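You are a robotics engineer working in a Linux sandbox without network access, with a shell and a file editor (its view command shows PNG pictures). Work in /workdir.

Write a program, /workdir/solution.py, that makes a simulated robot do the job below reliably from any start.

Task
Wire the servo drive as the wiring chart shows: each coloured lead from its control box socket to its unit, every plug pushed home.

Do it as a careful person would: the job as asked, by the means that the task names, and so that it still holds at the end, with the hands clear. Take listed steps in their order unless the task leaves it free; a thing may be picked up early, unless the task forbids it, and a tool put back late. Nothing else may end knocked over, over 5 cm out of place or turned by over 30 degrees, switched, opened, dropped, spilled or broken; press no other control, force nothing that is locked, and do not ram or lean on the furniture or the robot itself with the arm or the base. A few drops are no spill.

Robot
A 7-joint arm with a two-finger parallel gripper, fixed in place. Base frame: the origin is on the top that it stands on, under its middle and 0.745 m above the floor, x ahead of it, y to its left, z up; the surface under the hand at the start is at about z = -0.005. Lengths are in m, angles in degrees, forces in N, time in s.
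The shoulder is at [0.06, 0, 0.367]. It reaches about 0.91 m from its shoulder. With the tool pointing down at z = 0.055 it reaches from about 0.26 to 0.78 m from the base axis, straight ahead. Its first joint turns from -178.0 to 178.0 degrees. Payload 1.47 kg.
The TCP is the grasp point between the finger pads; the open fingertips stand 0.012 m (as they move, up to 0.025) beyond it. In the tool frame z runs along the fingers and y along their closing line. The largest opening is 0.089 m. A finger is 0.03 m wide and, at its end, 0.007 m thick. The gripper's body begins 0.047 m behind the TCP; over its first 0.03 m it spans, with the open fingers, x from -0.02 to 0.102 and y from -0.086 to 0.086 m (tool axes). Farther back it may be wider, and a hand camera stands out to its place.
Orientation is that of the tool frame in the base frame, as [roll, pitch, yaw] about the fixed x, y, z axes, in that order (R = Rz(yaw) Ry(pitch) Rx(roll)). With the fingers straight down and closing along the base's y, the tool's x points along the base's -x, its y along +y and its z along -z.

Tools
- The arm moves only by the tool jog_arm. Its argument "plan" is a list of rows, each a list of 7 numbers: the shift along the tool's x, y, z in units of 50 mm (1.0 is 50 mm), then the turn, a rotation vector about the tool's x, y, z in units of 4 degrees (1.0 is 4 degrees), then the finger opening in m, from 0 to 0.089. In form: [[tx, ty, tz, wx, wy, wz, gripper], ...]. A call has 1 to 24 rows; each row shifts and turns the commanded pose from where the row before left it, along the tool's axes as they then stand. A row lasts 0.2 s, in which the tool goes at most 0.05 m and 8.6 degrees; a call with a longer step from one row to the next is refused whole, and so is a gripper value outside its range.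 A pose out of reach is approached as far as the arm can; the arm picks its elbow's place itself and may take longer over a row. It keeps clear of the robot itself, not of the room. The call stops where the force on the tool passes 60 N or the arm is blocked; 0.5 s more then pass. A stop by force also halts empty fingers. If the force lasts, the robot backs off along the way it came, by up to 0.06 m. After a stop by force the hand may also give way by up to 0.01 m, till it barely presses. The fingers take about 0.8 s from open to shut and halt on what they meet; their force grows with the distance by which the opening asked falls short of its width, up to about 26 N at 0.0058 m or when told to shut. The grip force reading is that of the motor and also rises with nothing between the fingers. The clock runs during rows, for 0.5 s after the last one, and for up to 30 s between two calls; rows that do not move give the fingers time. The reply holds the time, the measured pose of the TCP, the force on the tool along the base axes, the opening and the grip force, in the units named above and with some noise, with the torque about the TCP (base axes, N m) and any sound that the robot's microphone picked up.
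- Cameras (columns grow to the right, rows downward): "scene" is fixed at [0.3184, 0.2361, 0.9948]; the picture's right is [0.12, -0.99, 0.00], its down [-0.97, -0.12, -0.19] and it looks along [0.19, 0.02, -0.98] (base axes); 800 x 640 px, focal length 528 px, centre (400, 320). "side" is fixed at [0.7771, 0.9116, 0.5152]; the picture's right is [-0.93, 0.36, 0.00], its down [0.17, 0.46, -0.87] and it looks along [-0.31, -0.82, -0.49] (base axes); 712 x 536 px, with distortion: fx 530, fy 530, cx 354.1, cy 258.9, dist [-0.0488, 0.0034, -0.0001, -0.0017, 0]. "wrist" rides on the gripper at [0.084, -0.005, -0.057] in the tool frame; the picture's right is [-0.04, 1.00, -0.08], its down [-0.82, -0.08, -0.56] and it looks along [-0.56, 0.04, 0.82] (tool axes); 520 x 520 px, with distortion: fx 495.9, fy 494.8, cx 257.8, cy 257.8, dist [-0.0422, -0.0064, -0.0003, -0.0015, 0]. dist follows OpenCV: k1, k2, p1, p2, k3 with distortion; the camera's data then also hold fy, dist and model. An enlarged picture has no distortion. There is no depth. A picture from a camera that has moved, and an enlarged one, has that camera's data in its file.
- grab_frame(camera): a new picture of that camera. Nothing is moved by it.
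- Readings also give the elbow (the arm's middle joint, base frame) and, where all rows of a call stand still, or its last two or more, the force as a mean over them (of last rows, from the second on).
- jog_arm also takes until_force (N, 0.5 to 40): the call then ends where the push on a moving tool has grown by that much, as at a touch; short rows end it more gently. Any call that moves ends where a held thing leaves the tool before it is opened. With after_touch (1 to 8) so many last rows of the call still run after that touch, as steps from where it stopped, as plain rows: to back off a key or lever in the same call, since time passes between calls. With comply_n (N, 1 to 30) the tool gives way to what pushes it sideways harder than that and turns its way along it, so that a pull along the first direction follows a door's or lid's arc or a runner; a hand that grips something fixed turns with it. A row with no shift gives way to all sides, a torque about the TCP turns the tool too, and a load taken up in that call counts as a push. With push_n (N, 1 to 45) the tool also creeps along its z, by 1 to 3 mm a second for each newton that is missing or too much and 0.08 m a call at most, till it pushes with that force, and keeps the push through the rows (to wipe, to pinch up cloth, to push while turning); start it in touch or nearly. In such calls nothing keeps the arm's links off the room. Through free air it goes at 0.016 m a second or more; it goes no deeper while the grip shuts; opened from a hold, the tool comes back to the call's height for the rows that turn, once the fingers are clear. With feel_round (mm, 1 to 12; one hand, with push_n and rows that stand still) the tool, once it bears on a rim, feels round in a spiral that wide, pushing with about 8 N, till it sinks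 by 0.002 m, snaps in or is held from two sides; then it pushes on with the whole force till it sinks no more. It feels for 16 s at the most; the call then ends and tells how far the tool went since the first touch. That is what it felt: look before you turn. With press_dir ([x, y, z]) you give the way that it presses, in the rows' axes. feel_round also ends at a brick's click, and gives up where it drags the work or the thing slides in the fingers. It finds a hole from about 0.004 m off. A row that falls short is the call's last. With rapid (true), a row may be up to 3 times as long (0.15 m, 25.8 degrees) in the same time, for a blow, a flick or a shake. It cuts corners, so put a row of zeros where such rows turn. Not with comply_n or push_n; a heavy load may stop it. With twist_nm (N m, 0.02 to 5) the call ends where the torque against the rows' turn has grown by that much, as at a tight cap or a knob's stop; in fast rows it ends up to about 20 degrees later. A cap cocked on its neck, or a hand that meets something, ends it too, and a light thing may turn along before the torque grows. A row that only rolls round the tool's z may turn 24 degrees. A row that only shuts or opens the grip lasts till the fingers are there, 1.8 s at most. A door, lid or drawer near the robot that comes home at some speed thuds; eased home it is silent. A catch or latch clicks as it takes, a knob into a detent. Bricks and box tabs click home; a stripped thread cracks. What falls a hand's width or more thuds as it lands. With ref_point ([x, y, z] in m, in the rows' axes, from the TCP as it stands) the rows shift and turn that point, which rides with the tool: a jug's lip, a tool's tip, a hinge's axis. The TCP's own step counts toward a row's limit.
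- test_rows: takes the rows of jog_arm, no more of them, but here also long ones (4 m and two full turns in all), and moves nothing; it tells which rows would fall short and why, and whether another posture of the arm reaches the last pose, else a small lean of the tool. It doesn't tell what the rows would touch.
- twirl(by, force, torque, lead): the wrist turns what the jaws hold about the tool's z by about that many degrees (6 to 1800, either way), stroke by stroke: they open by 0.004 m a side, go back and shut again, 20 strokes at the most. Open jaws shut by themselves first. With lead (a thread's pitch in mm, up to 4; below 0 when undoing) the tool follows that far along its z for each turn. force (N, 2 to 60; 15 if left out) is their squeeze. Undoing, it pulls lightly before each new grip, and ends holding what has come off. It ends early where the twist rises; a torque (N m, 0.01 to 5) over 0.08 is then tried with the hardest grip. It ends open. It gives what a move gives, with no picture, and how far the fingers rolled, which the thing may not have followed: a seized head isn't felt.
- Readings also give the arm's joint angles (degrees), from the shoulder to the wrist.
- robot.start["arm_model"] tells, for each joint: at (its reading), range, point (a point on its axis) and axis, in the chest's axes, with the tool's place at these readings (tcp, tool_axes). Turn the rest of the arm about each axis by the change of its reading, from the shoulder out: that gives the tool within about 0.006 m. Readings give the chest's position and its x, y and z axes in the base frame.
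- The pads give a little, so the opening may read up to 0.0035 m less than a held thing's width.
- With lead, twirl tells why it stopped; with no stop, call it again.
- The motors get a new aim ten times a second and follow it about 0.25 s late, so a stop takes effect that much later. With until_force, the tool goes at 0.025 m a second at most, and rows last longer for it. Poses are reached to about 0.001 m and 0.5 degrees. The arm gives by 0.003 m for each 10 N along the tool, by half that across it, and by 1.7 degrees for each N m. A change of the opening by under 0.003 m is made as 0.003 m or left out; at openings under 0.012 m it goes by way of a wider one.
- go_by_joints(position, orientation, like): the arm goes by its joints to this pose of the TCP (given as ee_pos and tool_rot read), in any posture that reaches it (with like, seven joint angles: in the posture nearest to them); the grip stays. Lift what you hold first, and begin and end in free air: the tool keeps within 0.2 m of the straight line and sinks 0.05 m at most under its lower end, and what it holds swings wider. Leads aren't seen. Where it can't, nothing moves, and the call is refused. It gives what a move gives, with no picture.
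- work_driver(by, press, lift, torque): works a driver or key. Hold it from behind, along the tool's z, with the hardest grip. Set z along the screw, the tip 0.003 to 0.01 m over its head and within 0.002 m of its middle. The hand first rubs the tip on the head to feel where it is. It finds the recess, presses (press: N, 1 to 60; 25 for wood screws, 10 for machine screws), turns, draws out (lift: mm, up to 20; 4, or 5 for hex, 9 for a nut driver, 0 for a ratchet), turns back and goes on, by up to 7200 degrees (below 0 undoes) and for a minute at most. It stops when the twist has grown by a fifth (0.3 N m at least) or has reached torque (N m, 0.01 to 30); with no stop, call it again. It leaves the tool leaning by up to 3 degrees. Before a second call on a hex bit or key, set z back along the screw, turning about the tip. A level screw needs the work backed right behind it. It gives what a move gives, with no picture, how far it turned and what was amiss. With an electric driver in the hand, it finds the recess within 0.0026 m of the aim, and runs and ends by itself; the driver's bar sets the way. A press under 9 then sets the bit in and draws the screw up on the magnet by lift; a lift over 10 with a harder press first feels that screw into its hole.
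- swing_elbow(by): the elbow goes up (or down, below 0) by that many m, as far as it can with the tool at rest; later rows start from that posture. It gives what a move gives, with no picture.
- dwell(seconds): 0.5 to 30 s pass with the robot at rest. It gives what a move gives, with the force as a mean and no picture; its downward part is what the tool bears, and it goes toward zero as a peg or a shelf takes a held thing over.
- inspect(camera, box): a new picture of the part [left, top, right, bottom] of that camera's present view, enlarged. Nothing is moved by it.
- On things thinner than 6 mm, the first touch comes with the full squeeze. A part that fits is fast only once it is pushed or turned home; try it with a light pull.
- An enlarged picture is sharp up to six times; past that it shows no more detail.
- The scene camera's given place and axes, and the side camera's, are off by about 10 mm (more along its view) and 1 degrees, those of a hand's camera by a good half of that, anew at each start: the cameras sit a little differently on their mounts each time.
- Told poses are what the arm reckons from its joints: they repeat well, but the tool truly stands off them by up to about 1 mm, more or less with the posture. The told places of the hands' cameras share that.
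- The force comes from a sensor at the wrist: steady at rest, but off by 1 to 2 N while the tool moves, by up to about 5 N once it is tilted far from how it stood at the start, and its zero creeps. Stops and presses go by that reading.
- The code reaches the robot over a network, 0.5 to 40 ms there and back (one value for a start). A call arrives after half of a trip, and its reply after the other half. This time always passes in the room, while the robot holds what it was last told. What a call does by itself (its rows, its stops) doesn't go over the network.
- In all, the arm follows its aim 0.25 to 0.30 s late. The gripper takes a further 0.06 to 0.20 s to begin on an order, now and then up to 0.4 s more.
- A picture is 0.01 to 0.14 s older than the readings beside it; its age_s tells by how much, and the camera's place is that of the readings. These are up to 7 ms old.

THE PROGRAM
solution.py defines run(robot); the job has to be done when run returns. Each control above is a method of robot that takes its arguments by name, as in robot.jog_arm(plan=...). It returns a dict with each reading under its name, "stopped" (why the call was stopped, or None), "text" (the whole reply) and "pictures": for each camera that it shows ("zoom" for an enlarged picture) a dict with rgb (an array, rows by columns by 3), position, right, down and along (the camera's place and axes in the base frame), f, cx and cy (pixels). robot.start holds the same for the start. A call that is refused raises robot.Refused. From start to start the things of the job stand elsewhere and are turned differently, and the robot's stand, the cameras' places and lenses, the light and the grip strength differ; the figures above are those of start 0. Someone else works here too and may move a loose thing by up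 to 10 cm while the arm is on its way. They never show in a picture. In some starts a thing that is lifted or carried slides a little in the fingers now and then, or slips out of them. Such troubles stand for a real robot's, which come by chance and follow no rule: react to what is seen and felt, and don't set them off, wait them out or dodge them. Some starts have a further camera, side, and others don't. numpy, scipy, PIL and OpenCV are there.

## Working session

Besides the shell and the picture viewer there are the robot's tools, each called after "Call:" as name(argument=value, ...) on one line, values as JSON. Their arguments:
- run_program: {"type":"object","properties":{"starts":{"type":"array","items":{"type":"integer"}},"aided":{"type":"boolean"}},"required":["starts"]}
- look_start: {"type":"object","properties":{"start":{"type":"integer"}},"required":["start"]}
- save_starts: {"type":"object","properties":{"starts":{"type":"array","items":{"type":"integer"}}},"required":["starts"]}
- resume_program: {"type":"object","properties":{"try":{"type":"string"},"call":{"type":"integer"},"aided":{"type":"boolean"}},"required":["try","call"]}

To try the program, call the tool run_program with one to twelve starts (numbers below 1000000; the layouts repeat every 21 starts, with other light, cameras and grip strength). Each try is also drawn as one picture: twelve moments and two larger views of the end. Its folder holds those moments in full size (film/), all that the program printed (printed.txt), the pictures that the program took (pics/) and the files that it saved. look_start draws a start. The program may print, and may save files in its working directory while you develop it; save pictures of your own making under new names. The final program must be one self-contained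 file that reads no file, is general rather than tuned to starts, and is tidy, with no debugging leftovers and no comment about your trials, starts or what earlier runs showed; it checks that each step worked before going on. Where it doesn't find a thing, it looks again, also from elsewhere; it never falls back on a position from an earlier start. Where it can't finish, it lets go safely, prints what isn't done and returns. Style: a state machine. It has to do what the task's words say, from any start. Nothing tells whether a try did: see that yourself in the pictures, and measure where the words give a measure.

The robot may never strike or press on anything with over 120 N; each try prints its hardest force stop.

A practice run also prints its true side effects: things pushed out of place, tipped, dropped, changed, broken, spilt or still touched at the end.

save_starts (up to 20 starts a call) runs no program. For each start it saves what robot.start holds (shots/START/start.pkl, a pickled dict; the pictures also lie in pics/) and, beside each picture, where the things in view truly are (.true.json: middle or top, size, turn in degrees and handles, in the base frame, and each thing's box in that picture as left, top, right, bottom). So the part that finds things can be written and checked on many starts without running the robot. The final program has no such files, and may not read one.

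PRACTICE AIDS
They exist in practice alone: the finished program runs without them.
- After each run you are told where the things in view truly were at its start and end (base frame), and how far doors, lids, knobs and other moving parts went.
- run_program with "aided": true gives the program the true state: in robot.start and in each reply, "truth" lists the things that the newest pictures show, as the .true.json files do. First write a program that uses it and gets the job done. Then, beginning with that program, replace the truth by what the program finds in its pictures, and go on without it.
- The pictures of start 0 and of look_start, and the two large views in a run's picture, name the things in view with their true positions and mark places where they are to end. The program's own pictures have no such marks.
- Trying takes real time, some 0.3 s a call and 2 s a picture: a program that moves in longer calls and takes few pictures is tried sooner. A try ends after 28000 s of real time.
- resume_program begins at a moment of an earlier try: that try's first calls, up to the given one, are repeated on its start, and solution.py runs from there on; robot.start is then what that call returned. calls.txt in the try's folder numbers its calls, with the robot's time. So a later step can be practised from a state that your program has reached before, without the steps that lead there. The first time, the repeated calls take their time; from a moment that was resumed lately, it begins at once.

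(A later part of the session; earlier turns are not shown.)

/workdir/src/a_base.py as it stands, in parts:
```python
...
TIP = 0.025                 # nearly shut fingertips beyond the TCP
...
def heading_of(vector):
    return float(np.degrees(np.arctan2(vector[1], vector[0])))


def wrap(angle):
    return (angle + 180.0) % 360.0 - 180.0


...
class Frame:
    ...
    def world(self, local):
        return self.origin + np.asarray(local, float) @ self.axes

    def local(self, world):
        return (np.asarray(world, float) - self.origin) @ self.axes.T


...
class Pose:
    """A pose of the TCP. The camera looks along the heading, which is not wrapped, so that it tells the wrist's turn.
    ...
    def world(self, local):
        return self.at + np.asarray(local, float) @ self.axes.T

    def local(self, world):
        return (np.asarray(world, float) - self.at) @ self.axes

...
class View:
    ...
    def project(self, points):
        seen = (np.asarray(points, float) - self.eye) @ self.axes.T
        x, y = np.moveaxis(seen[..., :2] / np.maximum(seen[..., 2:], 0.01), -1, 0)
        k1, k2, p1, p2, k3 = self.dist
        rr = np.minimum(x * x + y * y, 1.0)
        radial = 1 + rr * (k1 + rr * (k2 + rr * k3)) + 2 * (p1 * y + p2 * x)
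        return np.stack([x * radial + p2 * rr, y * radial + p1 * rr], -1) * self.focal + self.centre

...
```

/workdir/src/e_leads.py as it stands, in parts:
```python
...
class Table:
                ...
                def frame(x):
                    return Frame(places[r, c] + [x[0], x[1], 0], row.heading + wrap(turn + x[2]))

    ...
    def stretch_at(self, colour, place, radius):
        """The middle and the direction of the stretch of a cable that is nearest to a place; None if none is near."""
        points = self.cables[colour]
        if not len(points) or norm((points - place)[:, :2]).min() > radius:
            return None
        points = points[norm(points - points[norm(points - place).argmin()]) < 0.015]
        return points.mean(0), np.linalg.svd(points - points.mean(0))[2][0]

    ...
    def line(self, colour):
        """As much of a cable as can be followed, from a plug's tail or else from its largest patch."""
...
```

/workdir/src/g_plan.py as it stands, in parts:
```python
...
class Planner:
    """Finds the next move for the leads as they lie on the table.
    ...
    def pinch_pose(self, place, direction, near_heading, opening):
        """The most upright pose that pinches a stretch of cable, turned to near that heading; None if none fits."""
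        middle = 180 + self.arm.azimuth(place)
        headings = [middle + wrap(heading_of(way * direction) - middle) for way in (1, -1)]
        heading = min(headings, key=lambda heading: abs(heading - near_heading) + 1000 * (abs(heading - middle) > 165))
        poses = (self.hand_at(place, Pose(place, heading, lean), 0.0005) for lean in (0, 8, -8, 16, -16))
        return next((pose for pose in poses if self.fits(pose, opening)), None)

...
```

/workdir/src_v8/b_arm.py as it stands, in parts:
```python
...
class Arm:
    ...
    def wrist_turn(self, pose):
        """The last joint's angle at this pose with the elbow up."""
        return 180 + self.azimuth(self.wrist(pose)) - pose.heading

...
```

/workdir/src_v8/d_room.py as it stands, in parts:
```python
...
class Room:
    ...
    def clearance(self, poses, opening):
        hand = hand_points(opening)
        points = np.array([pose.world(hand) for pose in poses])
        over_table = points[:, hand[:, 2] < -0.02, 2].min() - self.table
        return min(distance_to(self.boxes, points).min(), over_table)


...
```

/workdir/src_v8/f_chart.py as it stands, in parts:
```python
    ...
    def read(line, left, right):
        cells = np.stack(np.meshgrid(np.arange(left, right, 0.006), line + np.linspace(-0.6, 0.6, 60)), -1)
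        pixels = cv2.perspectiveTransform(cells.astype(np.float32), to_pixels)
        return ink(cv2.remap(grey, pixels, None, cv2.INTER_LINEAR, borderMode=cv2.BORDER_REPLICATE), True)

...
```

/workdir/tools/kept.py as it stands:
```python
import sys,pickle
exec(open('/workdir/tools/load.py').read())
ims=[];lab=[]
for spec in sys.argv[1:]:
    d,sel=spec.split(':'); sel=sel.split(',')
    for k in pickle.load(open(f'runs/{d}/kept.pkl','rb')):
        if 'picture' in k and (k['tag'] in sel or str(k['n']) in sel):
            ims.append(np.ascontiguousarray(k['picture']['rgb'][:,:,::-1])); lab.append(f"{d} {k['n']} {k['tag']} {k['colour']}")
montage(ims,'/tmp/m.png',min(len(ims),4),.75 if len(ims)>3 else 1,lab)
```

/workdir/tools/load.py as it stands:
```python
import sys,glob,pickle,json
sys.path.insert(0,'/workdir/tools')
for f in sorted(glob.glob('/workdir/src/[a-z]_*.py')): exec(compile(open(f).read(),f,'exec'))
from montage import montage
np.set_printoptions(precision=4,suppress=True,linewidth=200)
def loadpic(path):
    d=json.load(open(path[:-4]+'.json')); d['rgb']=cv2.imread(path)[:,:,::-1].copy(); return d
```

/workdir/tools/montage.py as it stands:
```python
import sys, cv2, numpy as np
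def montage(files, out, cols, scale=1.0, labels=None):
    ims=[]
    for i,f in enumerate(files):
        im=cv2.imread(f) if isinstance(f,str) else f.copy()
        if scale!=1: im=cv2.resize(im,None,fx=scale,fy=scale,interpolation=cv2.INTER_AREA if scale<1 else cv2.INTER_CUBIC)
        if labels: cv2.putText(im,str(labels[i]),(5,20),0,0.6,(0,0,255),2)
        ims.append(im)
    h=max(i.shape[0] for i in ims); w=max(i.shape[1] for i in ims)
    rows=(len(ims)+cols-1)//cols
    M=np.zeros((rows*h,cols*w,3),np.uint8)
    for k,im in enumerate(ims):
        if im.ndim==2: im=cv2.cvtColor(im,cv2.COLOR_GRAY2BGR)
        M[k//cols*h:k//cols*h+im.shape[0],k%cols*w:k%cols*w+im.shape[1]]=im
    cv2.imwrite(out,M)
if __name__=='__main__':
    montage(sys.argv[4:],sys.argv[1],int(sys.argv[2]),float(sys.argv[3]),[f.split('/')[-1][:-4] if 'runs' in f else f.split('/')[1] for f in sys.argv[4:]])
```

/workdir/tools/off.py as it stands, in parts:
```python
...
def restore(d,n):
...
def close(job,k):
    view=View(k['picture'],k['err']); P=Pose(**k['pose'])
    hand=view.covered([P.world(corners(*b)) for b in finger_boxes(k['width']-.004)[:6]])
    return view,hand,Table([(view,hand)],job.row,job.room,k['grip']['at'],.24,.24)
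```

Call:
run_program(starts=[69,6,48,132,153,174,81,102,131,133], aided=true)

```text
start 69: the program ran to its end; ended at 994 s after 539 calls; force stops 0; side effects: none; picture: runs/039_start69/film.png
truly, at the start (base frame, m): red lead middle [0.486, -0.396, -0.004]; red plug middle [0.507, -0.29, 0.0], turned -43.0 degrees; red plug middle [0.593, -0.338, 0.0], turned -36.0 degrees; blue lead middle [0.348, -0.091, -0.005]; blue plug middle [0.402, 0.009, 0.0], turned -75.0 degrees; blue plug middle [0.475, -0.096, 0.0], turned -51.0 degrees; green lead middle [0.558, -0.24, -0.001]; green plug middle [0.533, -0.207, 0.0], turned -76.0 degrees; green plug middle [0.599, -0.225, 0.0], turned -27.0 degrees; yellow lead middle [0.558, -0.448, -0.005]; yellow plug middle [0.533, -0.317, 0.0], turned -21.0 degrees; yellow plug middle [0.68, -0.401, 0.0], turned -35.0 degrees
truly, at the end (base frame, m): red lead middle [0.371, -0.076, 0.018]; red plug middle [0.367, 0.066, 0.035], turned -49.0 degrees; red plug middle [0.513, -0.1, 0.035], turned -49.0 degrees; blue lead middle [0.416, -0.14, 0.012]; blue plug middle [0.443, -0.02, 0.035], turned -49.0 degrees; blue plug middle [0.541, -0.132, 0.035], turned -49.0 degrees; green lead middle [0.62, -0.307, 0.028]; green plug middle [0.743, -0.362, 0.035], turned -50.0 degrees; green plug middle [0.569, -0.164, 0.035], turned -49.0 degrees; yellow lead middle [0.555, -0.302, 0.014]; yellow plug middle [0.597, -0.195, 0.035], turned -49.0 degrees; yellow plug middle [0.667, -0.275, 0.035], turned -49.0 degrees; wiring chart middle [0.657, 0.047, 0.184], turned -45.0 degrees
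aside 88 False
aside 132 False
aside 200 False
aside 246 False
xaside 351 False
aside 395 False
aside 463 False
aside 509 False
All four leads are wired.

start 6: the program ran to its end; ended at 1219 s after 630 calls; force stops 0; side effects: none; picture: runs/039_start6/film.png
truly, at the start (base frame, m): red lead middle [0.486, -0.396, -0.004]; red plug middle [0.507, -0.29, 0.0], turned -43.0 degrees; red plug middle [0.593, -0.338, 0.0], turned -36.0 degrees; blue lead middle [0.349, -0.091, -0.005]; blue plug middle [0.404, 0.004, 0.0], turned -77.0 degrees; blue plug middle [0.475, -0.095, 0.0], turned -51.0 degrees; green lead middle [0.557, -0.239, -0.001]; green plug middle [0.517, -0.186, 0.0], turned -48.0 degrees; green plug middle [0.599, -0.225, 0.0], turned -27.0 degrees; yellow lead middle [0.558, -0.448, -0.005]; yellow plug middle [0.533, -0.317, 0.0], turned -19.0 degrees; yellow plug middle [0.68, -0.4, 0.0], turned -37.0 degrees; wiring chart middle [0.657, 0.047, 0.184], turned -45.0 degrees
truly, at the end (base frame, m): red lead middle [0.371, -0.075, 0.019]; red plug middle [0.367, 0.066, 0.035], turned -50.0 degrees; red plug middle [0.513, -0.1, 0.035], turned -49.0 degrees; blue lead middle [0.415, -0.14, 0.012]; blue plug middle [0.443, -0.02, 0.035], turned -49.0 degrees; blue plug middle [0.541, -0.132, 0.035], turned -48.0 degrees; green lead middle [0.674, -0.361, 0.019]; green plug middle [0.743, -0.362, 0.035], turned -49.0 degrees; green plug middle [0.664, -0.377, 0.0], turned 160.0 degrees; yellow lead middle [0.546, -0.466, -0.005]; yellow plug middle [0.451, -0.35, 0.0], turned 15.0 degrees; yellow plug middle [0.682, -0.402, 0.0], turned -38.0 degrees
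aside 96 False
aside 142 False
aside 212 False
aside 254 False
aside 355 False
369 approach: the lead is not where it was, or can't be gripped
383 approach: the lead is not where it was, or can't be gripped
401 approach: the lead is not where it was, or can't be gripped
415 approach: the lead is not where it was, or can't be gripped
429 approach: the lead is not where it was, or can't be gripped
472 pick: the fingers don't hold the lead
491 approach: the lead is not where it was, or can't be gripped
507 approach: the lead is not where it was, or can't be gripped
524 approach: the lead is not where it was, or can't be gripped
539 approach: the lead is not where it was, or can't be gripped
554 approach: the lead is not where it was, or can't be gripped
571 approach: the lead is not where it was, or can't be gripped
586 approach: the lead is not where it was, or can't be gripped
601 approach: the lead is not where it was, or can't be gripped
618 approach: the lead is not where it was, or can't be gripped
Not done, not home at both ends: yellow, green.

start 48: the program ran to its end; ended at 1284 s after 645 calls; force stops 0; side effects: none; picture: runs/039_start48/film.png
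truly, at the start (base frame, m): red lead middle [0.486, -0.396, -0.004]; red plug middle [0.507, -0.29, 0.0], turned -43.0 degrees; red plug middle [0.593, -0.338, 0.0], turned -36.0 degrees; blue lead middle [0.348, -0.092, -0.005]; blue plug middle [0.402, 0.004, 0.0], turned -75.0 degrees; blue plug middle [0.475, -0.094, 0.0], turned -50.0 degrees; green lead middle [0.556, -0.237, -0.001]; green plug middle [0.509, -0.178, 0.0], turned -39.0 degrees; green plug middle [0.599, -0.225, 0.0], turned -27.0 degrees; yellow lead middle [0.558, -0.447, -0.005]; yellow plug middle [0.533, -0.316, 0.0], turned -19.0 degrees; yellow plug middle [0.68, -0.4, 0.0], turned -37.0 degrees
truly, at the end (base frame, m): red lead middle [0.369, -0.074, 0.018]; red plug middle [0.367, 0.066, 0.035], turned -49.0 degrees; red plug middle [0.513, -0.1, 0.035], turned -50.0 degrees; blue lead middle [0.416, -0.141, 0.013]; blue plug middle [0.443, -0.02, 0.035], turned -49.0 degrees; blue plug middle [0.541, -0.132, 0.035], turned -48.0 degrees; green lead middle [0.632, -0.299, 0.022]; green plug middle [0.743, -0.361, 0.035], turned -51.0 degrees; green plug middle [0.569, -0.164, 0.035], turned -48.0 degrees; yellow lead middle [0.556, -0.303, 0.014]; yellow plug middle [0.597, -0.195, 0.035], turned -49.0 degrees; yellow plug middle [0.667, -0.275, 0.035], turned -49.0 degrees; wiring chart middle [0.657, 0.047, 0.184], turned -45.0 degrees
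aside 116 False
aside 161 False
218 lay_out: the lead has caught on something
clasp 239 green
tilt 291 -3.5
aside 315 False
aside 364 False
aside 435 False
aside 502 False
aside 568 False
aside 615 False
All four leads are wired.

start 132: the program ran to its end; ended at 1032 s after 559 calls; force stops 0; side effects: none; picture: runs/039_start132/film.png
truly, at the start (base frame, m): red lead middle [0.486, -0.396, -0.004]; red plug middle [0.507, -0.29, 0.0], turned -43.0 degrees; red plug middle [0.593, -0.338, 0.0], turned -36.0 degrees; blue lead middle [0.347, -0.093, -0.005]; blue plug middle [0.401, 0.007, 0.0], turned -73.0 degrees; blue plug middle [0.474, -0.096, 0.0], turned -50.0 degrees; green lead middle [0.557, -0.24, -0.001]; green plug middle [0.525, -0.195, 0.0], turned -59.0 degrees; green plug middle [0.599, -0.225, 0.0], turned -27.0 degrees; yellow lead middle [0.558, -0.448, -0.005]; yellow plug middle [0.533, -0.317, 0.0], turned -20.0 degrees; yellow plug middle [0.679, -0.4, 0.0], turned -35.0 degrees; wiring chart middle [0.657, 0.047, 0.184], turned -45.0 degrees
truly, at the end (base frame, m): red lead middle [0.371, -0.076, 0.019]; red plug middle [0.367, 0.066, 0.035], turned -49.0 degrees; red plug middle [0.513, -0.1, 0.035], turned -49.0 degrees; blue lead middle [0.416, -0.141, 0.013]; blue plug middle [0.443, -0.02, 0.035], turned -48.0 degrees; blue plug middle [0.541, -0.132, 0.035], turned -49.0 degrees; green lead middle [0.609, -0.299, 0.025]; green plug middle [0.743, -0.362, 0.035], turned -50.0 degrees; green plug middle [0.569, -0.164, 0.035], turned -48.0 degrees; yellow lead middle [0.557, -0.303, 0.013]; yellow plug middle [0.597, -0.195, 0.035], turned -49.0 degrees; yellow plug middle [0.668, -0.276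, 0.035], turned -48.0 degrees; wiring chart middle [0.657, 0.047, 0.184], turned -45.0 degrees
aside 85 False
aside 130 False
aside 197 False
aside 240 False
311 pick: the fingers don't hold the lead
334 pick: the fingers don't hold the lead
aside 400 False
aside 442 False
tilt 469 2.5
aside 486 False
aside 530 False
All four leads are wired.

start 153: the program ran to its end; ended at 1008 s after 540 calls; force stops 0; side effects: none; picture: runs/039_start153/film.png
truly, at the start (base frame, m): red lead middle [0.486, -0.396, -0.004]; red plug middle [0.507, -0.29, 0.0], turned -43.0 degrees; red plug middle [0.593, -0.338, 0.0], turned -36.0 degrees; blue lead middle [0.348, -0.091, -0.005]; blue plug middle [0.402, 0.006, 0.0], turned -75.0 degrees; blue plug middle [0.475, -0.095, 0.0], turned -51.0 degrees; green lead middle [0.557, -0.239, -0.001]; green plug middle [0.517, -0.187, 0.0], turned -48.0 degrees; green plug middle [0.599, -0.225, 0.0], turned -27.0 degrees; yellow lead middle [0.558, -0.448, -0.005]; yellow plug middle [0.533, -0.317, 0.0], turned -19.0 degrees; yellow plug middle [0.679, -0.401, 0.0], turned -36.0 degrees; wiring chart middle [0.657, 0.047, 0.184], turned -45.0 degrees
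truly, at the end (base frame, m): red lead middle [0.371, -0.076, 0.019]; red plug middle [0.367, 0.066, 0.035], turned -49.0 degrees; red plug middle [0.513, -0.1, 0.035], turned -49.0 degrees; blue lead middle [0.416, -0.141, 0.012]; blue plug middle [0.443, -0.02, 0.035], turned -48.0 degrees; blue plug middle [0.541, -0.132, 0.035], turned -49.0 degrees; green lead middle [0.608, -0.286, 0.028]; green plug middle [0.569, -0.164, 0.035], turned 131.0 degrees; green plug middle [0.743, -0.361, 0.035], turned 130.0 degrees; yellow lead middle [0.555, -0.302, 0.014]; yellow plug middle [0.597, -0.195, 0.035], turned -49.0 degrees; yellow plug middle [0.667, -0.275, 0.035], turned -48.0 degrees; wiring chart middle [0.657, 0.047, 0.184], turned -45.0 degrees
aside 89 False
aside 132 False
aside 204 False
aside 249 False
aside 347 False
aside 394 False
aside 464 False
aside 510 False
All four leads are wired.

start 174: the program ran to its end; ended at 1285 s after 715 calls; force stops 0; side effects: none; picture: runs/039_start174/film.png
truly, at the start (base frame, m): red lead middle [0.486, -0.396, -0.004]; red plug middle [0.507, -0.29, 0.0], turned -43.0 degrees; red plug middle [0.593, -0.338, 0.0], turned -36.0 degrees; blue lead middle [0.348, -0.093, -0.005]; blue plug middle [0.401, 0.005, 0.0], turned -74.0 degrees; blue plug middle [0.474, -0.096, 0.0], turned -50.0 degrees; green lead middle [0.557, -0.239, -0.001]; green plug middle [0.522, -0.192, 0.0], turned -54.0 degrees; green plug middle [0.599, -0.225, 0.0], turned -27.0 degrees; yellow lead middle [0.558, -0.448, -0.005]; yellow plug middle [0.532, -0.317, 0.0], turned -20.0 degrees; yellow plug middle [0.68, -0.401, 0.0], turned -35.0 degrees
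truly, at the end (base frame, m): red lead middle [0.37, -0.076, 0.019]; red plug middle [0.367, 0.066, 0.036], turned -49.0 degrees; red plug middle [0.513, -0.1, 0.035], turned -50.0 degrees; blue lead middle [0.415, -0.14, 0.012]; blue plug middle [0.442, -0.02, 0.035], turned -50.0 degrees; blue plug middle [0.541, -0.132, 0.035], turned -49.0 degrees; green lead middle [0.615, -0.306, 0.027]; green plug middle [0.569, -0.164, 0.035], turned 132.0 degrees; green plug middle [0.743, -0.362, 0.035], turned 130.0 degrees; yellow lead middle [0.555, -0.301, 0.014]; yellow plug middle [0.597, -0.195, 0.036], turned -49.0 degrees; yellow plug middle [0.667, -0.275, 0.035], turned -49.0 degrees; wiring chart middle [0.657, 0.047, 0.184], turned -45.0 degrees
aside 88 False
aside 136 False
aside 209 False
aside 254 False
aside 364 False
tilt 389 16.5
tilt 400 18.0
no snap 423 green 2
aside 425 False
unseat 433 2
433 check_plug: the green plug is not seen in its socket
457 lay_out: the lead has caught on something
477 pick: the fingers don't hold the lead
no snap 547 green 2
aside 549 False
push again 553 green 2
aside 643 False
aside 685 False
All four leads are wired.

start 81: the program ran to its end; ended at 1295 s after 687 calls; force stops 0; side effects: none; picture: runs/039_start81/film.png
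truly, at the start (base frame, m): red lead middle [0.264, -0.278, -0.002]; red plug middle [0.39, -0.291, 0.002], turned -123.0 degrees; red plug middle [0.308, -0.373, 0.002], turned -129.0 degrees; blue lead middle [0.225, -0.07, -0.004]; blue plug middle [0.312, 0.005, 0.002], turned -71.0 degrees; blue plug middle [0.337, -0.09, 0.002], turned -90.0 degrees; green lead middle [0.261, -0.266, -0.002]; green plug middle [0.344, -0.172, 0.002], turned -70.0 degrees; green plug middle [0.378, -0.318, 0.002], turned -88.0 degrees; yellow lead middle [0.164, -0.514, -0.004]; yellow plug middle [0.29, -0.448, 0.002], turned -83.0 degrees; yellow plug middle [0.234, -0.601, 0.002], turned -125.0 degrees; wiring chart middle [0.623, -0.464, 0.203], turned -92.0 degrees
truly, at the end (base frame, m): red lead middle [0.315, -0.201, 0.031]; red plug middle [0.404, -0.083, 0.037], turned -92.0 degrees; red plug middle [0.402, -0.305, 0.037], turned -91.0 degrees; blue lead middle [0.318, -0.252, 0.025]; blue plug middle [0.403, -0.198, 0.037], turned -92.0 degrees; blue plug middle [0.401, -0.348, 0.037], turned -90.0 degrees; green lead middle [0.321, -0.524, 0.024]; green plug middle [0.401, -0.389, 0.037], turned -91.0 degrees; green plug middle [0.398, -0.654, 0.036], turned -91.0 degrees; yellow lead middle [0.302, -0.499, 0.014]; yellow plug middle [0.401, -0.432, 0.037], turned -91.0 degrees; yellow plug middle [0.4, -0.538, 0.037], turned -91.0 degrees; wiring chart middle [0.623, -0.464, 0.203], turned -92.0 degrees
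xaside 101 False
aside 140 False
aside 230 False
aside 273 False
aside 342 False
366 lay_out: the lead has caught on something
tilt 392 5.5
tilt 403 5.0
xxxxxxxaside 492 False
aside 558 False
tilt 585 2.5
xxaside 622 False
push again 635 green 7
no snap 657 green 7
All four leads are wired.

start 102: the program ran to its end; ended at 1483 s after 720 calls; force stops 0; side effects: none; picture: runs/039_start102/film.png
truly, at the start (base frame, m): red lead middle [0.263, -0.278, -0.001]; red plug middle [0.39, -0.292, 0.002], turned -123.0 degrees; red plug middle [0.307, -0.371, 0.002], turned -128.0 degrees; blue lead middle [0.224, -0.07, -0.004]; blue plug middle [0.312, 0.006, 0.002], turned -70.0 degrees; blue plug middle [0.334, -0.088, 0.002], turned -88.0 degrees; green lead middle [0.261, -0.267, -0.002]; green plug middle [0.344, -0.172, 0.002], turned -68.0 degrees; green plug middle [0.379, -0.32, 0.002], turned -89.0 degrees; yellow lead middle [0.164, -0.514, -0.004]; yellow plug middle [0.29, -0.448, 0.002], turned -83.0 degrees; yellow plug middle [0.233, -0.601, 0.002], turned -125.0 degrees; wiring chart middle [0.623, -0.464, 0.203], turned -92.0 degrees
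truly, at the end (base frame, m): red lead middle [0.316, -0.2, 0.023]; red plug middle [0.404, -0.083, 0.037], turned -92.0 degrees; red plug middle [0.402, -0.305, 0.037], turned -91.0 degrees; blue lead middle [0.303, -0.273, 0.013]; blue plug middle [0.403, -0.199, 0.036], turned -89.0 degrees; blue plug middle [0.402, -0.347, 0.037], turned -91.0 degrees; green lead middle [0.32, -0.522, 0.024]; green plug middle [0.401, -0.389, 0.037], turned -91.0 degrees; green plug middle [0.398, -0.654, 0.037], turned -91.0 degrees; yellow lead middle [0.302, -0.499, 0.015]; yellow plug middle [0.401, -0.431, 0.037], turned -92.0 degrees; yellow plug middle [0.4, -0.539, 0.037], turned -91.0 degrees; wiring chart middle [0.623, -0.464, 0.203], turned -92.0 degrees
aside 91 False
aside 133 False
aside 177 False
aside 220 False
244 lay_out: the lead has caught on something
aside 318 False
aside 360 False
clasp 403 red
clasp 477 red
clasp 547 red
aside 647 False
aside 690 False
All four leads are wired.

start 131: the program ran to its end; ended at 728 s after 434 calls; force stops 0; side effects: none; picture: runs/039_start131/film.png
truly, at the start (base frame, m): red lead middle [0.244, -0.536, -0.006]; red plug middle [0.337, -0.459, -0.001], turned -80.0 degrees; red plug middle [0.358, -0.577, -0.001], turned -80.0 degrees; blue lead middle [0.237, -0.206, -0.006]; blue plug middle [0.3, -0.136, -0.001], turned -49.0 degrees; blue plug middle [0.351, -0.171, -0.001], turned -55.0 degrees; green lead middle [0.259, -0.312, -0.005]; green plug middle [0.344, -0.266, -0.001], turned -106.0 degrees; green plug middle [0.379, -0.382, -0.001], turned -104.0 degrees; yellow lead middle [0.26, -0.586, -0.005]; yellow plug middle [0.347, -0.52, -0.001], turned -93.0 degrees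; yellow plug middle [0.379, -0.657, -0.001], turned -102.0 degrees; wiring chart middle [0.626, -0.467, 0.206], turned -85.0 degrees
truly, at the end (base frame, m): red lead middle [0.315, -0.247, 0.018]; red plug middle [0.398, -0.132, 0.036], turned -86.0 degrees; red plug middle [0.416, -0.351, 0.035], turned -86.0 degrees; blue lead middle [0.314, -0.319, 0.012]; blue plug middle [0.407, -0.247, 0.035], turned -86.0 degrees; blue plug middle [0.419, -0.394, 0.036], turned -86.0 degrees; green lead middle [0.352, -0.576, 0.023]; green plug middle [0.423, -0.438, 0.035], turned -85.0 degrees; green plug middle [0.444, -0.7, 0.036], turned -86.0 degrees; yellow lead middle [0.328, -0.544, 0.012]; yellow plug middle [0.426, -0.481, 0.035], turned -86.0 degrees; yellow plug middle [0.434, -0.586, 0.035], turned -85.0 degrees; wiring chart middle [0.626, -0.467, 0.206], turned -85.0 degrees
aside 90 False
aside 134 False
tilt 156 -3.5
aside 176 False
tilt 199 -6.0
aside 221 False
aside 262 False
aside 301 False
aside 366 False
aside 405 False
All four leads are wired.

start 133: the program ran to its end; ended at 919 s after 504 calls; force stops 0; side effects: none; picture: runs/039_start133/film.png
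truly, at the start (base frame, m): red lead middle [0.22, -0.475, -0.007]; red plug middle [0.322, -0.444, -0.002], turned -124.0 degrees; red plug middle [0.305, -0.576, -0.002], turned -99.0 degrees; blue lead middle [0.21, -0.133, -0.007]; blue plug middle [0.311, -0.152, -0.002], turned -141.0 degrees; blue plug middle [0.273, -0.238, -0.002], turned -121.0 degrees; green lead middle [0.246, -0.46, -0.006]; green plug middle [0.319, -0.352, -0.002], turned -63.0 degrees; green plug middle [0.367, -0.536, -0.002], turned -101.0 degrees; yellow lead middle [0.195, -0.592, -0.007]; yellow plug middle [0.312, -0.629, -0.002], turned -119.0 degrees; yellow plug middle [0.248, -0.67, -0.002], turned -109.0 degrees; wiring chart middle [0.601, -0.442, 0.182], turned -91.0 degrees; binding reel middle [0.619, 0.066, 0.003], turned -68.0 degrees
truly, at the end (base frame, m): red lead middle [0.291, -0.228, 0.017]; red plug middle [0.381, -0.119, 0.033], turned -91.0 degrees; red plug middle [0.383, -0.341, 0.033], turned -90.0 degrees; blue lead middle [0.284, -0.307, 0.011]; blue plug middle [0.382, -0.234, 0.033], turned -90.0 degrees; blue plug middle [0.383, -0.383, 0.033], turned -90.0 degrees; green lead middle [0.304, -0.556, 0.022]; green plug middle [0.383, -0.424, 0.033], turned -91.0 degrees; green plug middle [0.385, -0.688, 0.033], turned -90.0 degrees; yellow lead middle [0.283, -0.518, 0.011]; yellow plug middle [0.383, -0.466, 0.033], turned -90.0 degrees; yellow plug middle [0.384, -0.574, 0.033], turned -90.0 degrees; wiring chart middle [0.601, -0.442, 0.182], turned -91.0 degrees
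aside 87 False
aside 134 False
aside 203 False
aside 246 False
aside 317 False
aside 360 False
aside 430 False
aside 475 False
All four leads are wired.
```

```bash
cd /workdir && grep -E "^(STATE (lay_out|push_home)|TROUBLE|MOVES)" runs/039_start6/trace.txt | sed 's/np.float64//g' | cut -c1-140 | sed -n 22,80p; python tools/kept.py 039_start6:369,383,401,473,491,507,524,539 && cp /tmp/m.png /tmp/m1.png; ls runs/039_start6/plan* | tr '\n' ' '; python tools/montage.py /tmp/m2.png 3 1 $(ls runs/039_start6/plan*.png | sed -n '6,9p;14,15p')
```

```text
STATE push_home red 4
MOVES [('green', None, (25.8))]
MOVES [('yellow', 6, (34.3)), ('yellow', None, (42.7))]
STATE lay_out green None
MOVES [('green', None, (-19.5))]
MOVES [('yellow', 6, (3.3)), ('yellow', None, (13.0))]
STATE lay_out green None
MOVES [('green', 7, (-25.3)), ('green', None, (2.3))]
MOVES [('yellow', 6, (10.3)), ('yellow', None, (17.0))]
STATE push_home green 7
MOVES [('green', None, (-79.4))]
MOVES [('yellow', 6, (3.3)), ('yellow', None, (12.6))]
TROUBLE the lead is not where it was, or can't be gripped
MOVES [('green', None, (-71.7))]
MOVES [('yellow', 6, (3.3)), ('yellow', None, (12.7))]
TROUBLE the lead is not where it was, or can't be gripped
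MOVES [('green', None, (-63.8))]
MOVES [('yellow', 6, (3.3)), ('yellow', None, (12.6))]
TROUBLE the lead is not where it was, or can't be gripped
MOVES [('green', None, (-55.7))]
MOVES [('yellow', 6, (3.3)), ('yellow', None, (12.5))]
TROUBLE the lead is not where it was, or can't be gripped
MOVES [('green', None, (-47.5))]
MOVES [('yellow', 6, (3.3)), ('yellow', None, (12.7))]
TROUBLE the lead is not where it was, or can't be gripped
MOVES [('green', None, (-39.7))]
MOVES [('yellow', 6, (3.3)), ('yellow', None, (12.7))]
STATE lay_out green None
MOVES [('green', None, (-81.6))]
MOVES [('yellow', None, (12.7))]
TROUBLE the fingers don't hold the lead
MOVES [('green', None, (-73.2))]
MOVES [('yellow', None, (57.3))]
TROUBLE the lead is not where it was, or can't be gripped
MOVES [('green', None, (-65.6))]
MOVES [('yellow', None, (56.9))]
TROUBLE the lead is not where it was, or can't be gripped
MOVES [('green', None, (-57.7))]
MOVES [('yellow', None, (57.2))]
TROUBLE the lead is not where it was, or can't be gripped
MOVES [('green', None, (-49.3))]
MOVES [('yellow', None, (57.7))]
TROUBLE the lead is not where it was, or can't be gripped
MOVES [('green', None, (-41.5))]
MOVES [('yellow', None, (56.5))]
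TROUBLE the lead is not where it was, or can't be gripped
MOVES [('green', None, (-33.3))]
MOVES [('yellow', None, (57.3))]
TROUBLE the lead is not where it was, or can't be gripped
MOVES [('green', None, (-25.4))]
MOVES [('yellow', None, (57.0))]
TROUBLE the lead is not where it was, or can't be gripped
MOVES [('green', None, (-17.4))]
MOVES [('yellow', None, (56.7))]
TROUBLE the lead is not where it was, or can't be gripped
MOVES [('green', None, (-9.4))]
MOVES [('yellow', None, (57.5))]
TROUBLE the lead is not where it was, or can't be gripped
MOVES [('green', None, (-1.2))]
runs/039_start6/plan0050.png runs/039_start6/plan0063.png runs/039_start6/plan0110.png runs/039_start6/plan0153.png runs/039_start6/plan0180.png runs/039_start6/plan0223.png runs/039_start6/plan0266.png runs/039_start6/plan0290.png runs/039_start6/plan0316.png runs/039_start6/plan0366.png runs/039_start6/plan0380.png runs/039_start6/plan0394.png runs/039_start6/plan0412.png runs/039_start6/plan0426.png runs/039_start6/plan0440.png runs/039_start6/plan0464.png runs/039_start6/plan0488.png runs/039_start6/plan0504.png runs/039_start6/plan0521.png runs/039_start6/plan0536.png runs/039_start6/plan0551.png runs/039_start6/plan0568.png runs/039_start6/plan0583.png runs/039_start6/plan0598.png runs/039_start6/plan0615.png runs/039_start6/plan0630.png 
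```

View /tmp/m1.png

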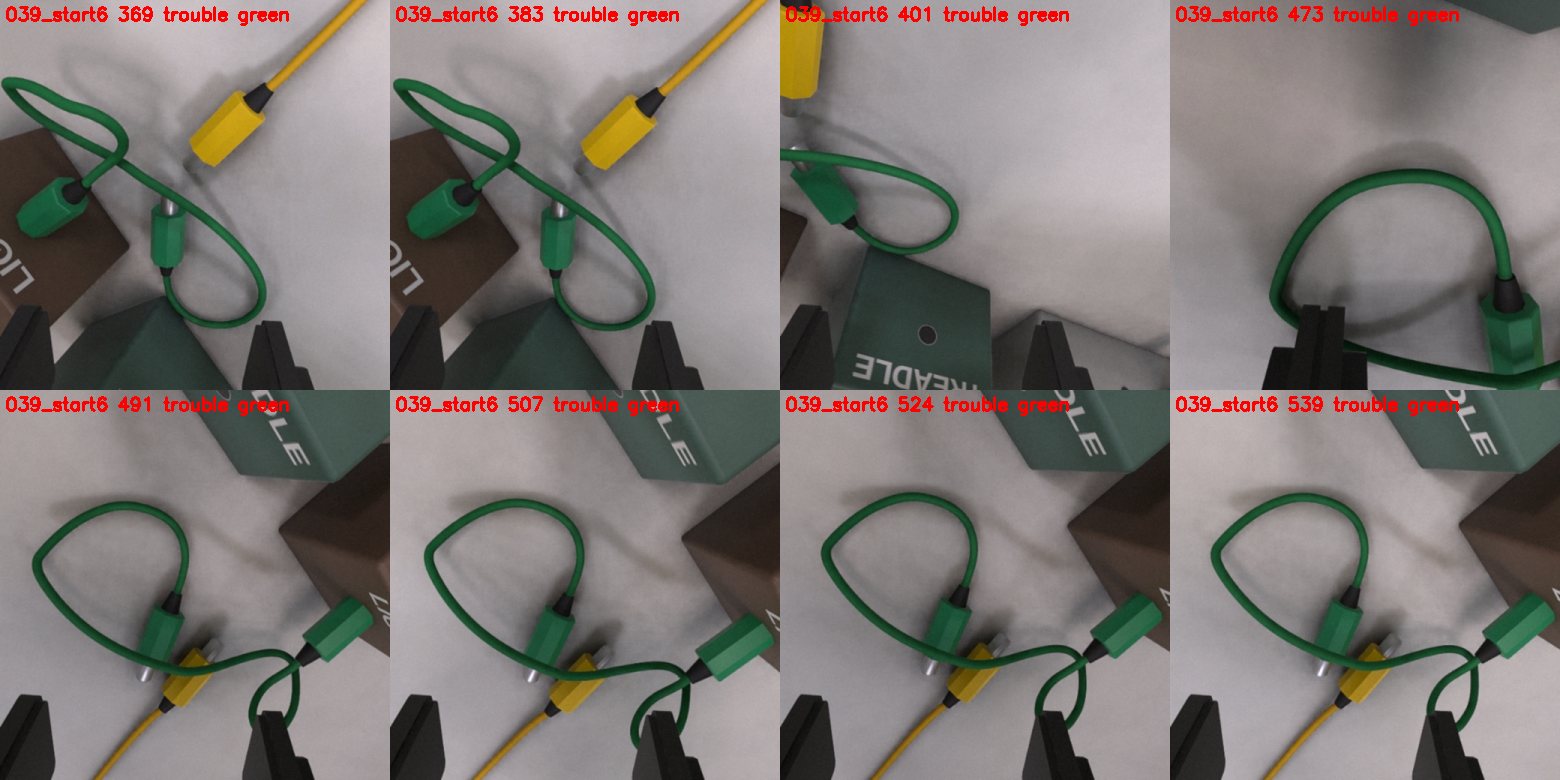

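View /tmp/m2.png

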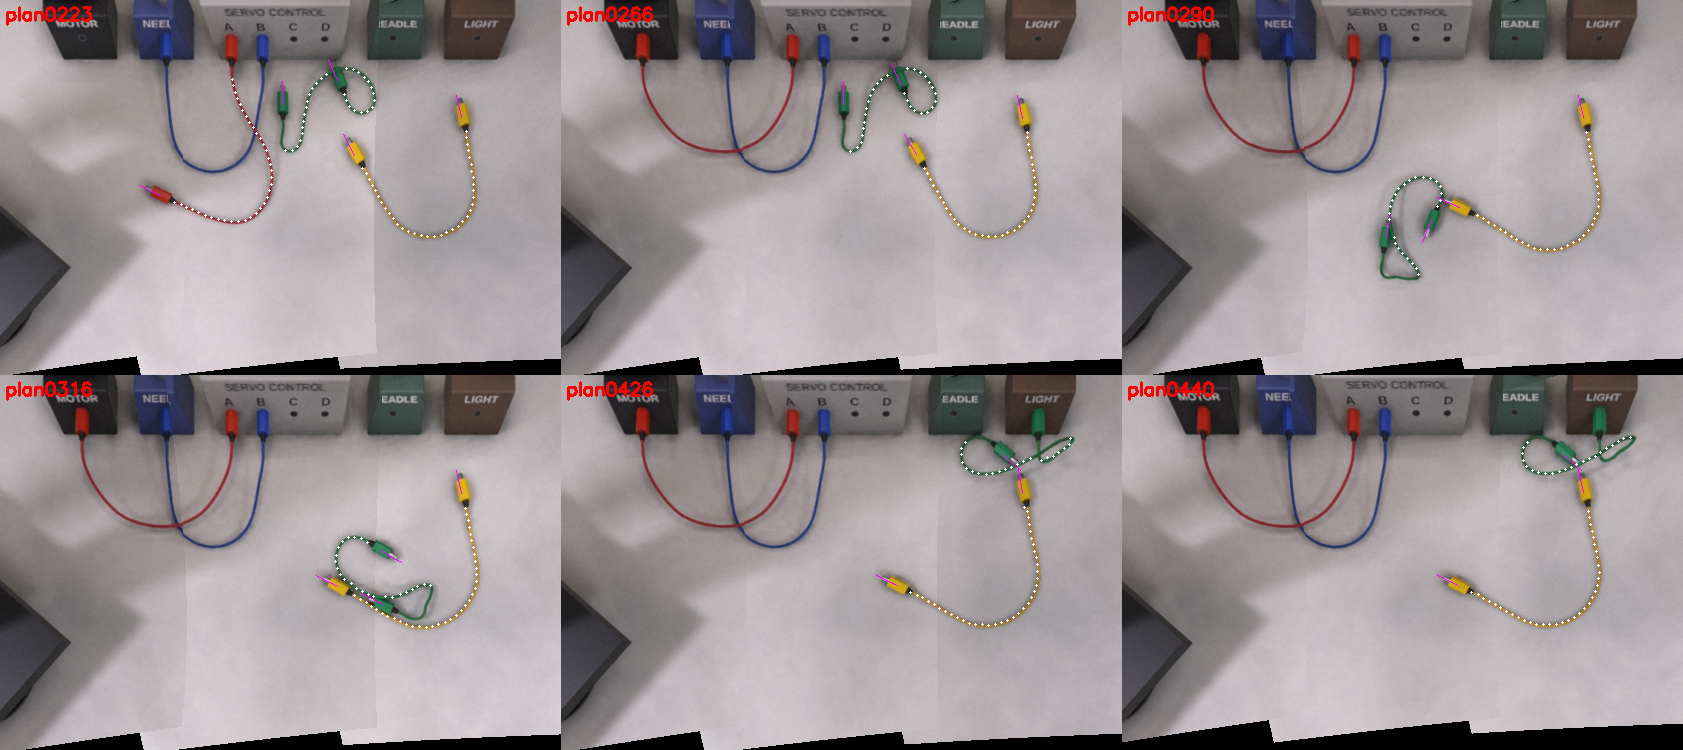

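```bash
cd /workdir && cat > /tmp/t5.py <<'E'
exec(open('/workdir/tools/off.py').read())
ims=[];lab=[]
for n in (369,401,473,491,507,554,601,618):
    job,table,K=restore('039_start6',n); k=K[n]; view,hand,t=close(job,k)
    g=Pose(**k['grip']); P=Planner(job,t)
    st=t.stretch_at('green',g.at,.02)
    print(n,'plug' if k['plug'] else 'pinch',job.row.local(g.at).round(3),round(g.heading-job.row.heading),g.lean,'clear',round(job.room.clearance([g],.018),4),'wt',round(job.arm.wrist_turn(g)),st and (job.row.local(st[0]).round(3),round(wrap(2*(heading_of(st[1])-g.heading))/2)), st and P.pinch_pose(*st,g.heading,.018) is not None, [(p.colour,job.row.local(p.frame.origin)[:2].round(3)) for p in t.plugs])
    im=view.rgb[:,:,::-1].copy()
    tipp=g.world([0,0,TIP]); cv2.line(im,*[tuple(view.project(g.world([s*.015,0,TIP])).astype(int).tolist()) for s in (-1,1)],(255,0,255),2)
    for q in t.cables['green'][::3]: cv2.circle(im,tuple(view.project(q).astype(int).tolist()),1,(255,255,255),-1)
    ims.append(im);lab.append(str(n))
montage(ims,'/tmp/m.png',4,.75,lab)
E
python /tmp/t5.py
```

```text
369 plug [ 0.243 -0.043  0.03 ] 49 0 clear 0.0083 wt 57 (array([ 0.238, -0.053,  0.002]), 63) True [('yellow', array([ 0.272, -0.087])), ('green', array([ 0.243, -0.034]))]
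401 pinch [ 0.18  -0.033  0.028] -7 16 clear 0.0048 wt 114 (array([ 0.181, -0.032,  0.002]), 10) True [('green', array([ 0.242, -0.033]))]
473 pinch [ 0.183 -0.104  0.027] 192 -8 clear 0.003 wt -89 (array([ 0.166, -0.094,  0.002]), 19) True [('green', array([ 0.241, -0.087]))]
491 plug [ 0.234 -0.08   0.031] 225 -8 clear 0.0085 wt -123 (array([ 0.23 , -0.055,  0.002]), -10) False [('green', array([ 0.243, -0.084])), ('yellow', array([ 0.272, -0.088]))]
507 plug [ 0.236 -0.078  0.029] 228 -8 clear 0.0045 wt -125 (array([ 0.229, -0.056,  0.002]), -16) False [('green', array([ 0.244, -0.084])), ('yellow', array([ 0.272, -0.088]))]
554 plug [ 0.234 -0.081  0.031] 227 -8 clear 0.0114 wt -125 (array([ 0.234, -0.103,  0.002]), 54) True [('green', array([ 0.243, -0.084])), ('yellow', array([ 0.273, -0.088]))]
601 plug [ 0.236 -0.078  0.029] 227 -8 clear 0.0038 wt -124 (array([ 0.229, -0.056,  0.002]), -13) False [('green', array([ 0.244, -0.084])), ('yellow', array([ 0.273, -0.088]))]
618 plug [ 0.234 -0.08   0.031] 226 -8 clear 0.0099 wt -124 (array([ 0.23 , -0.056,  0.002]), -10) False [('green', array([ 0.243, -0.084])), ('yellow', array([ 0.273, -0.088]))]
```

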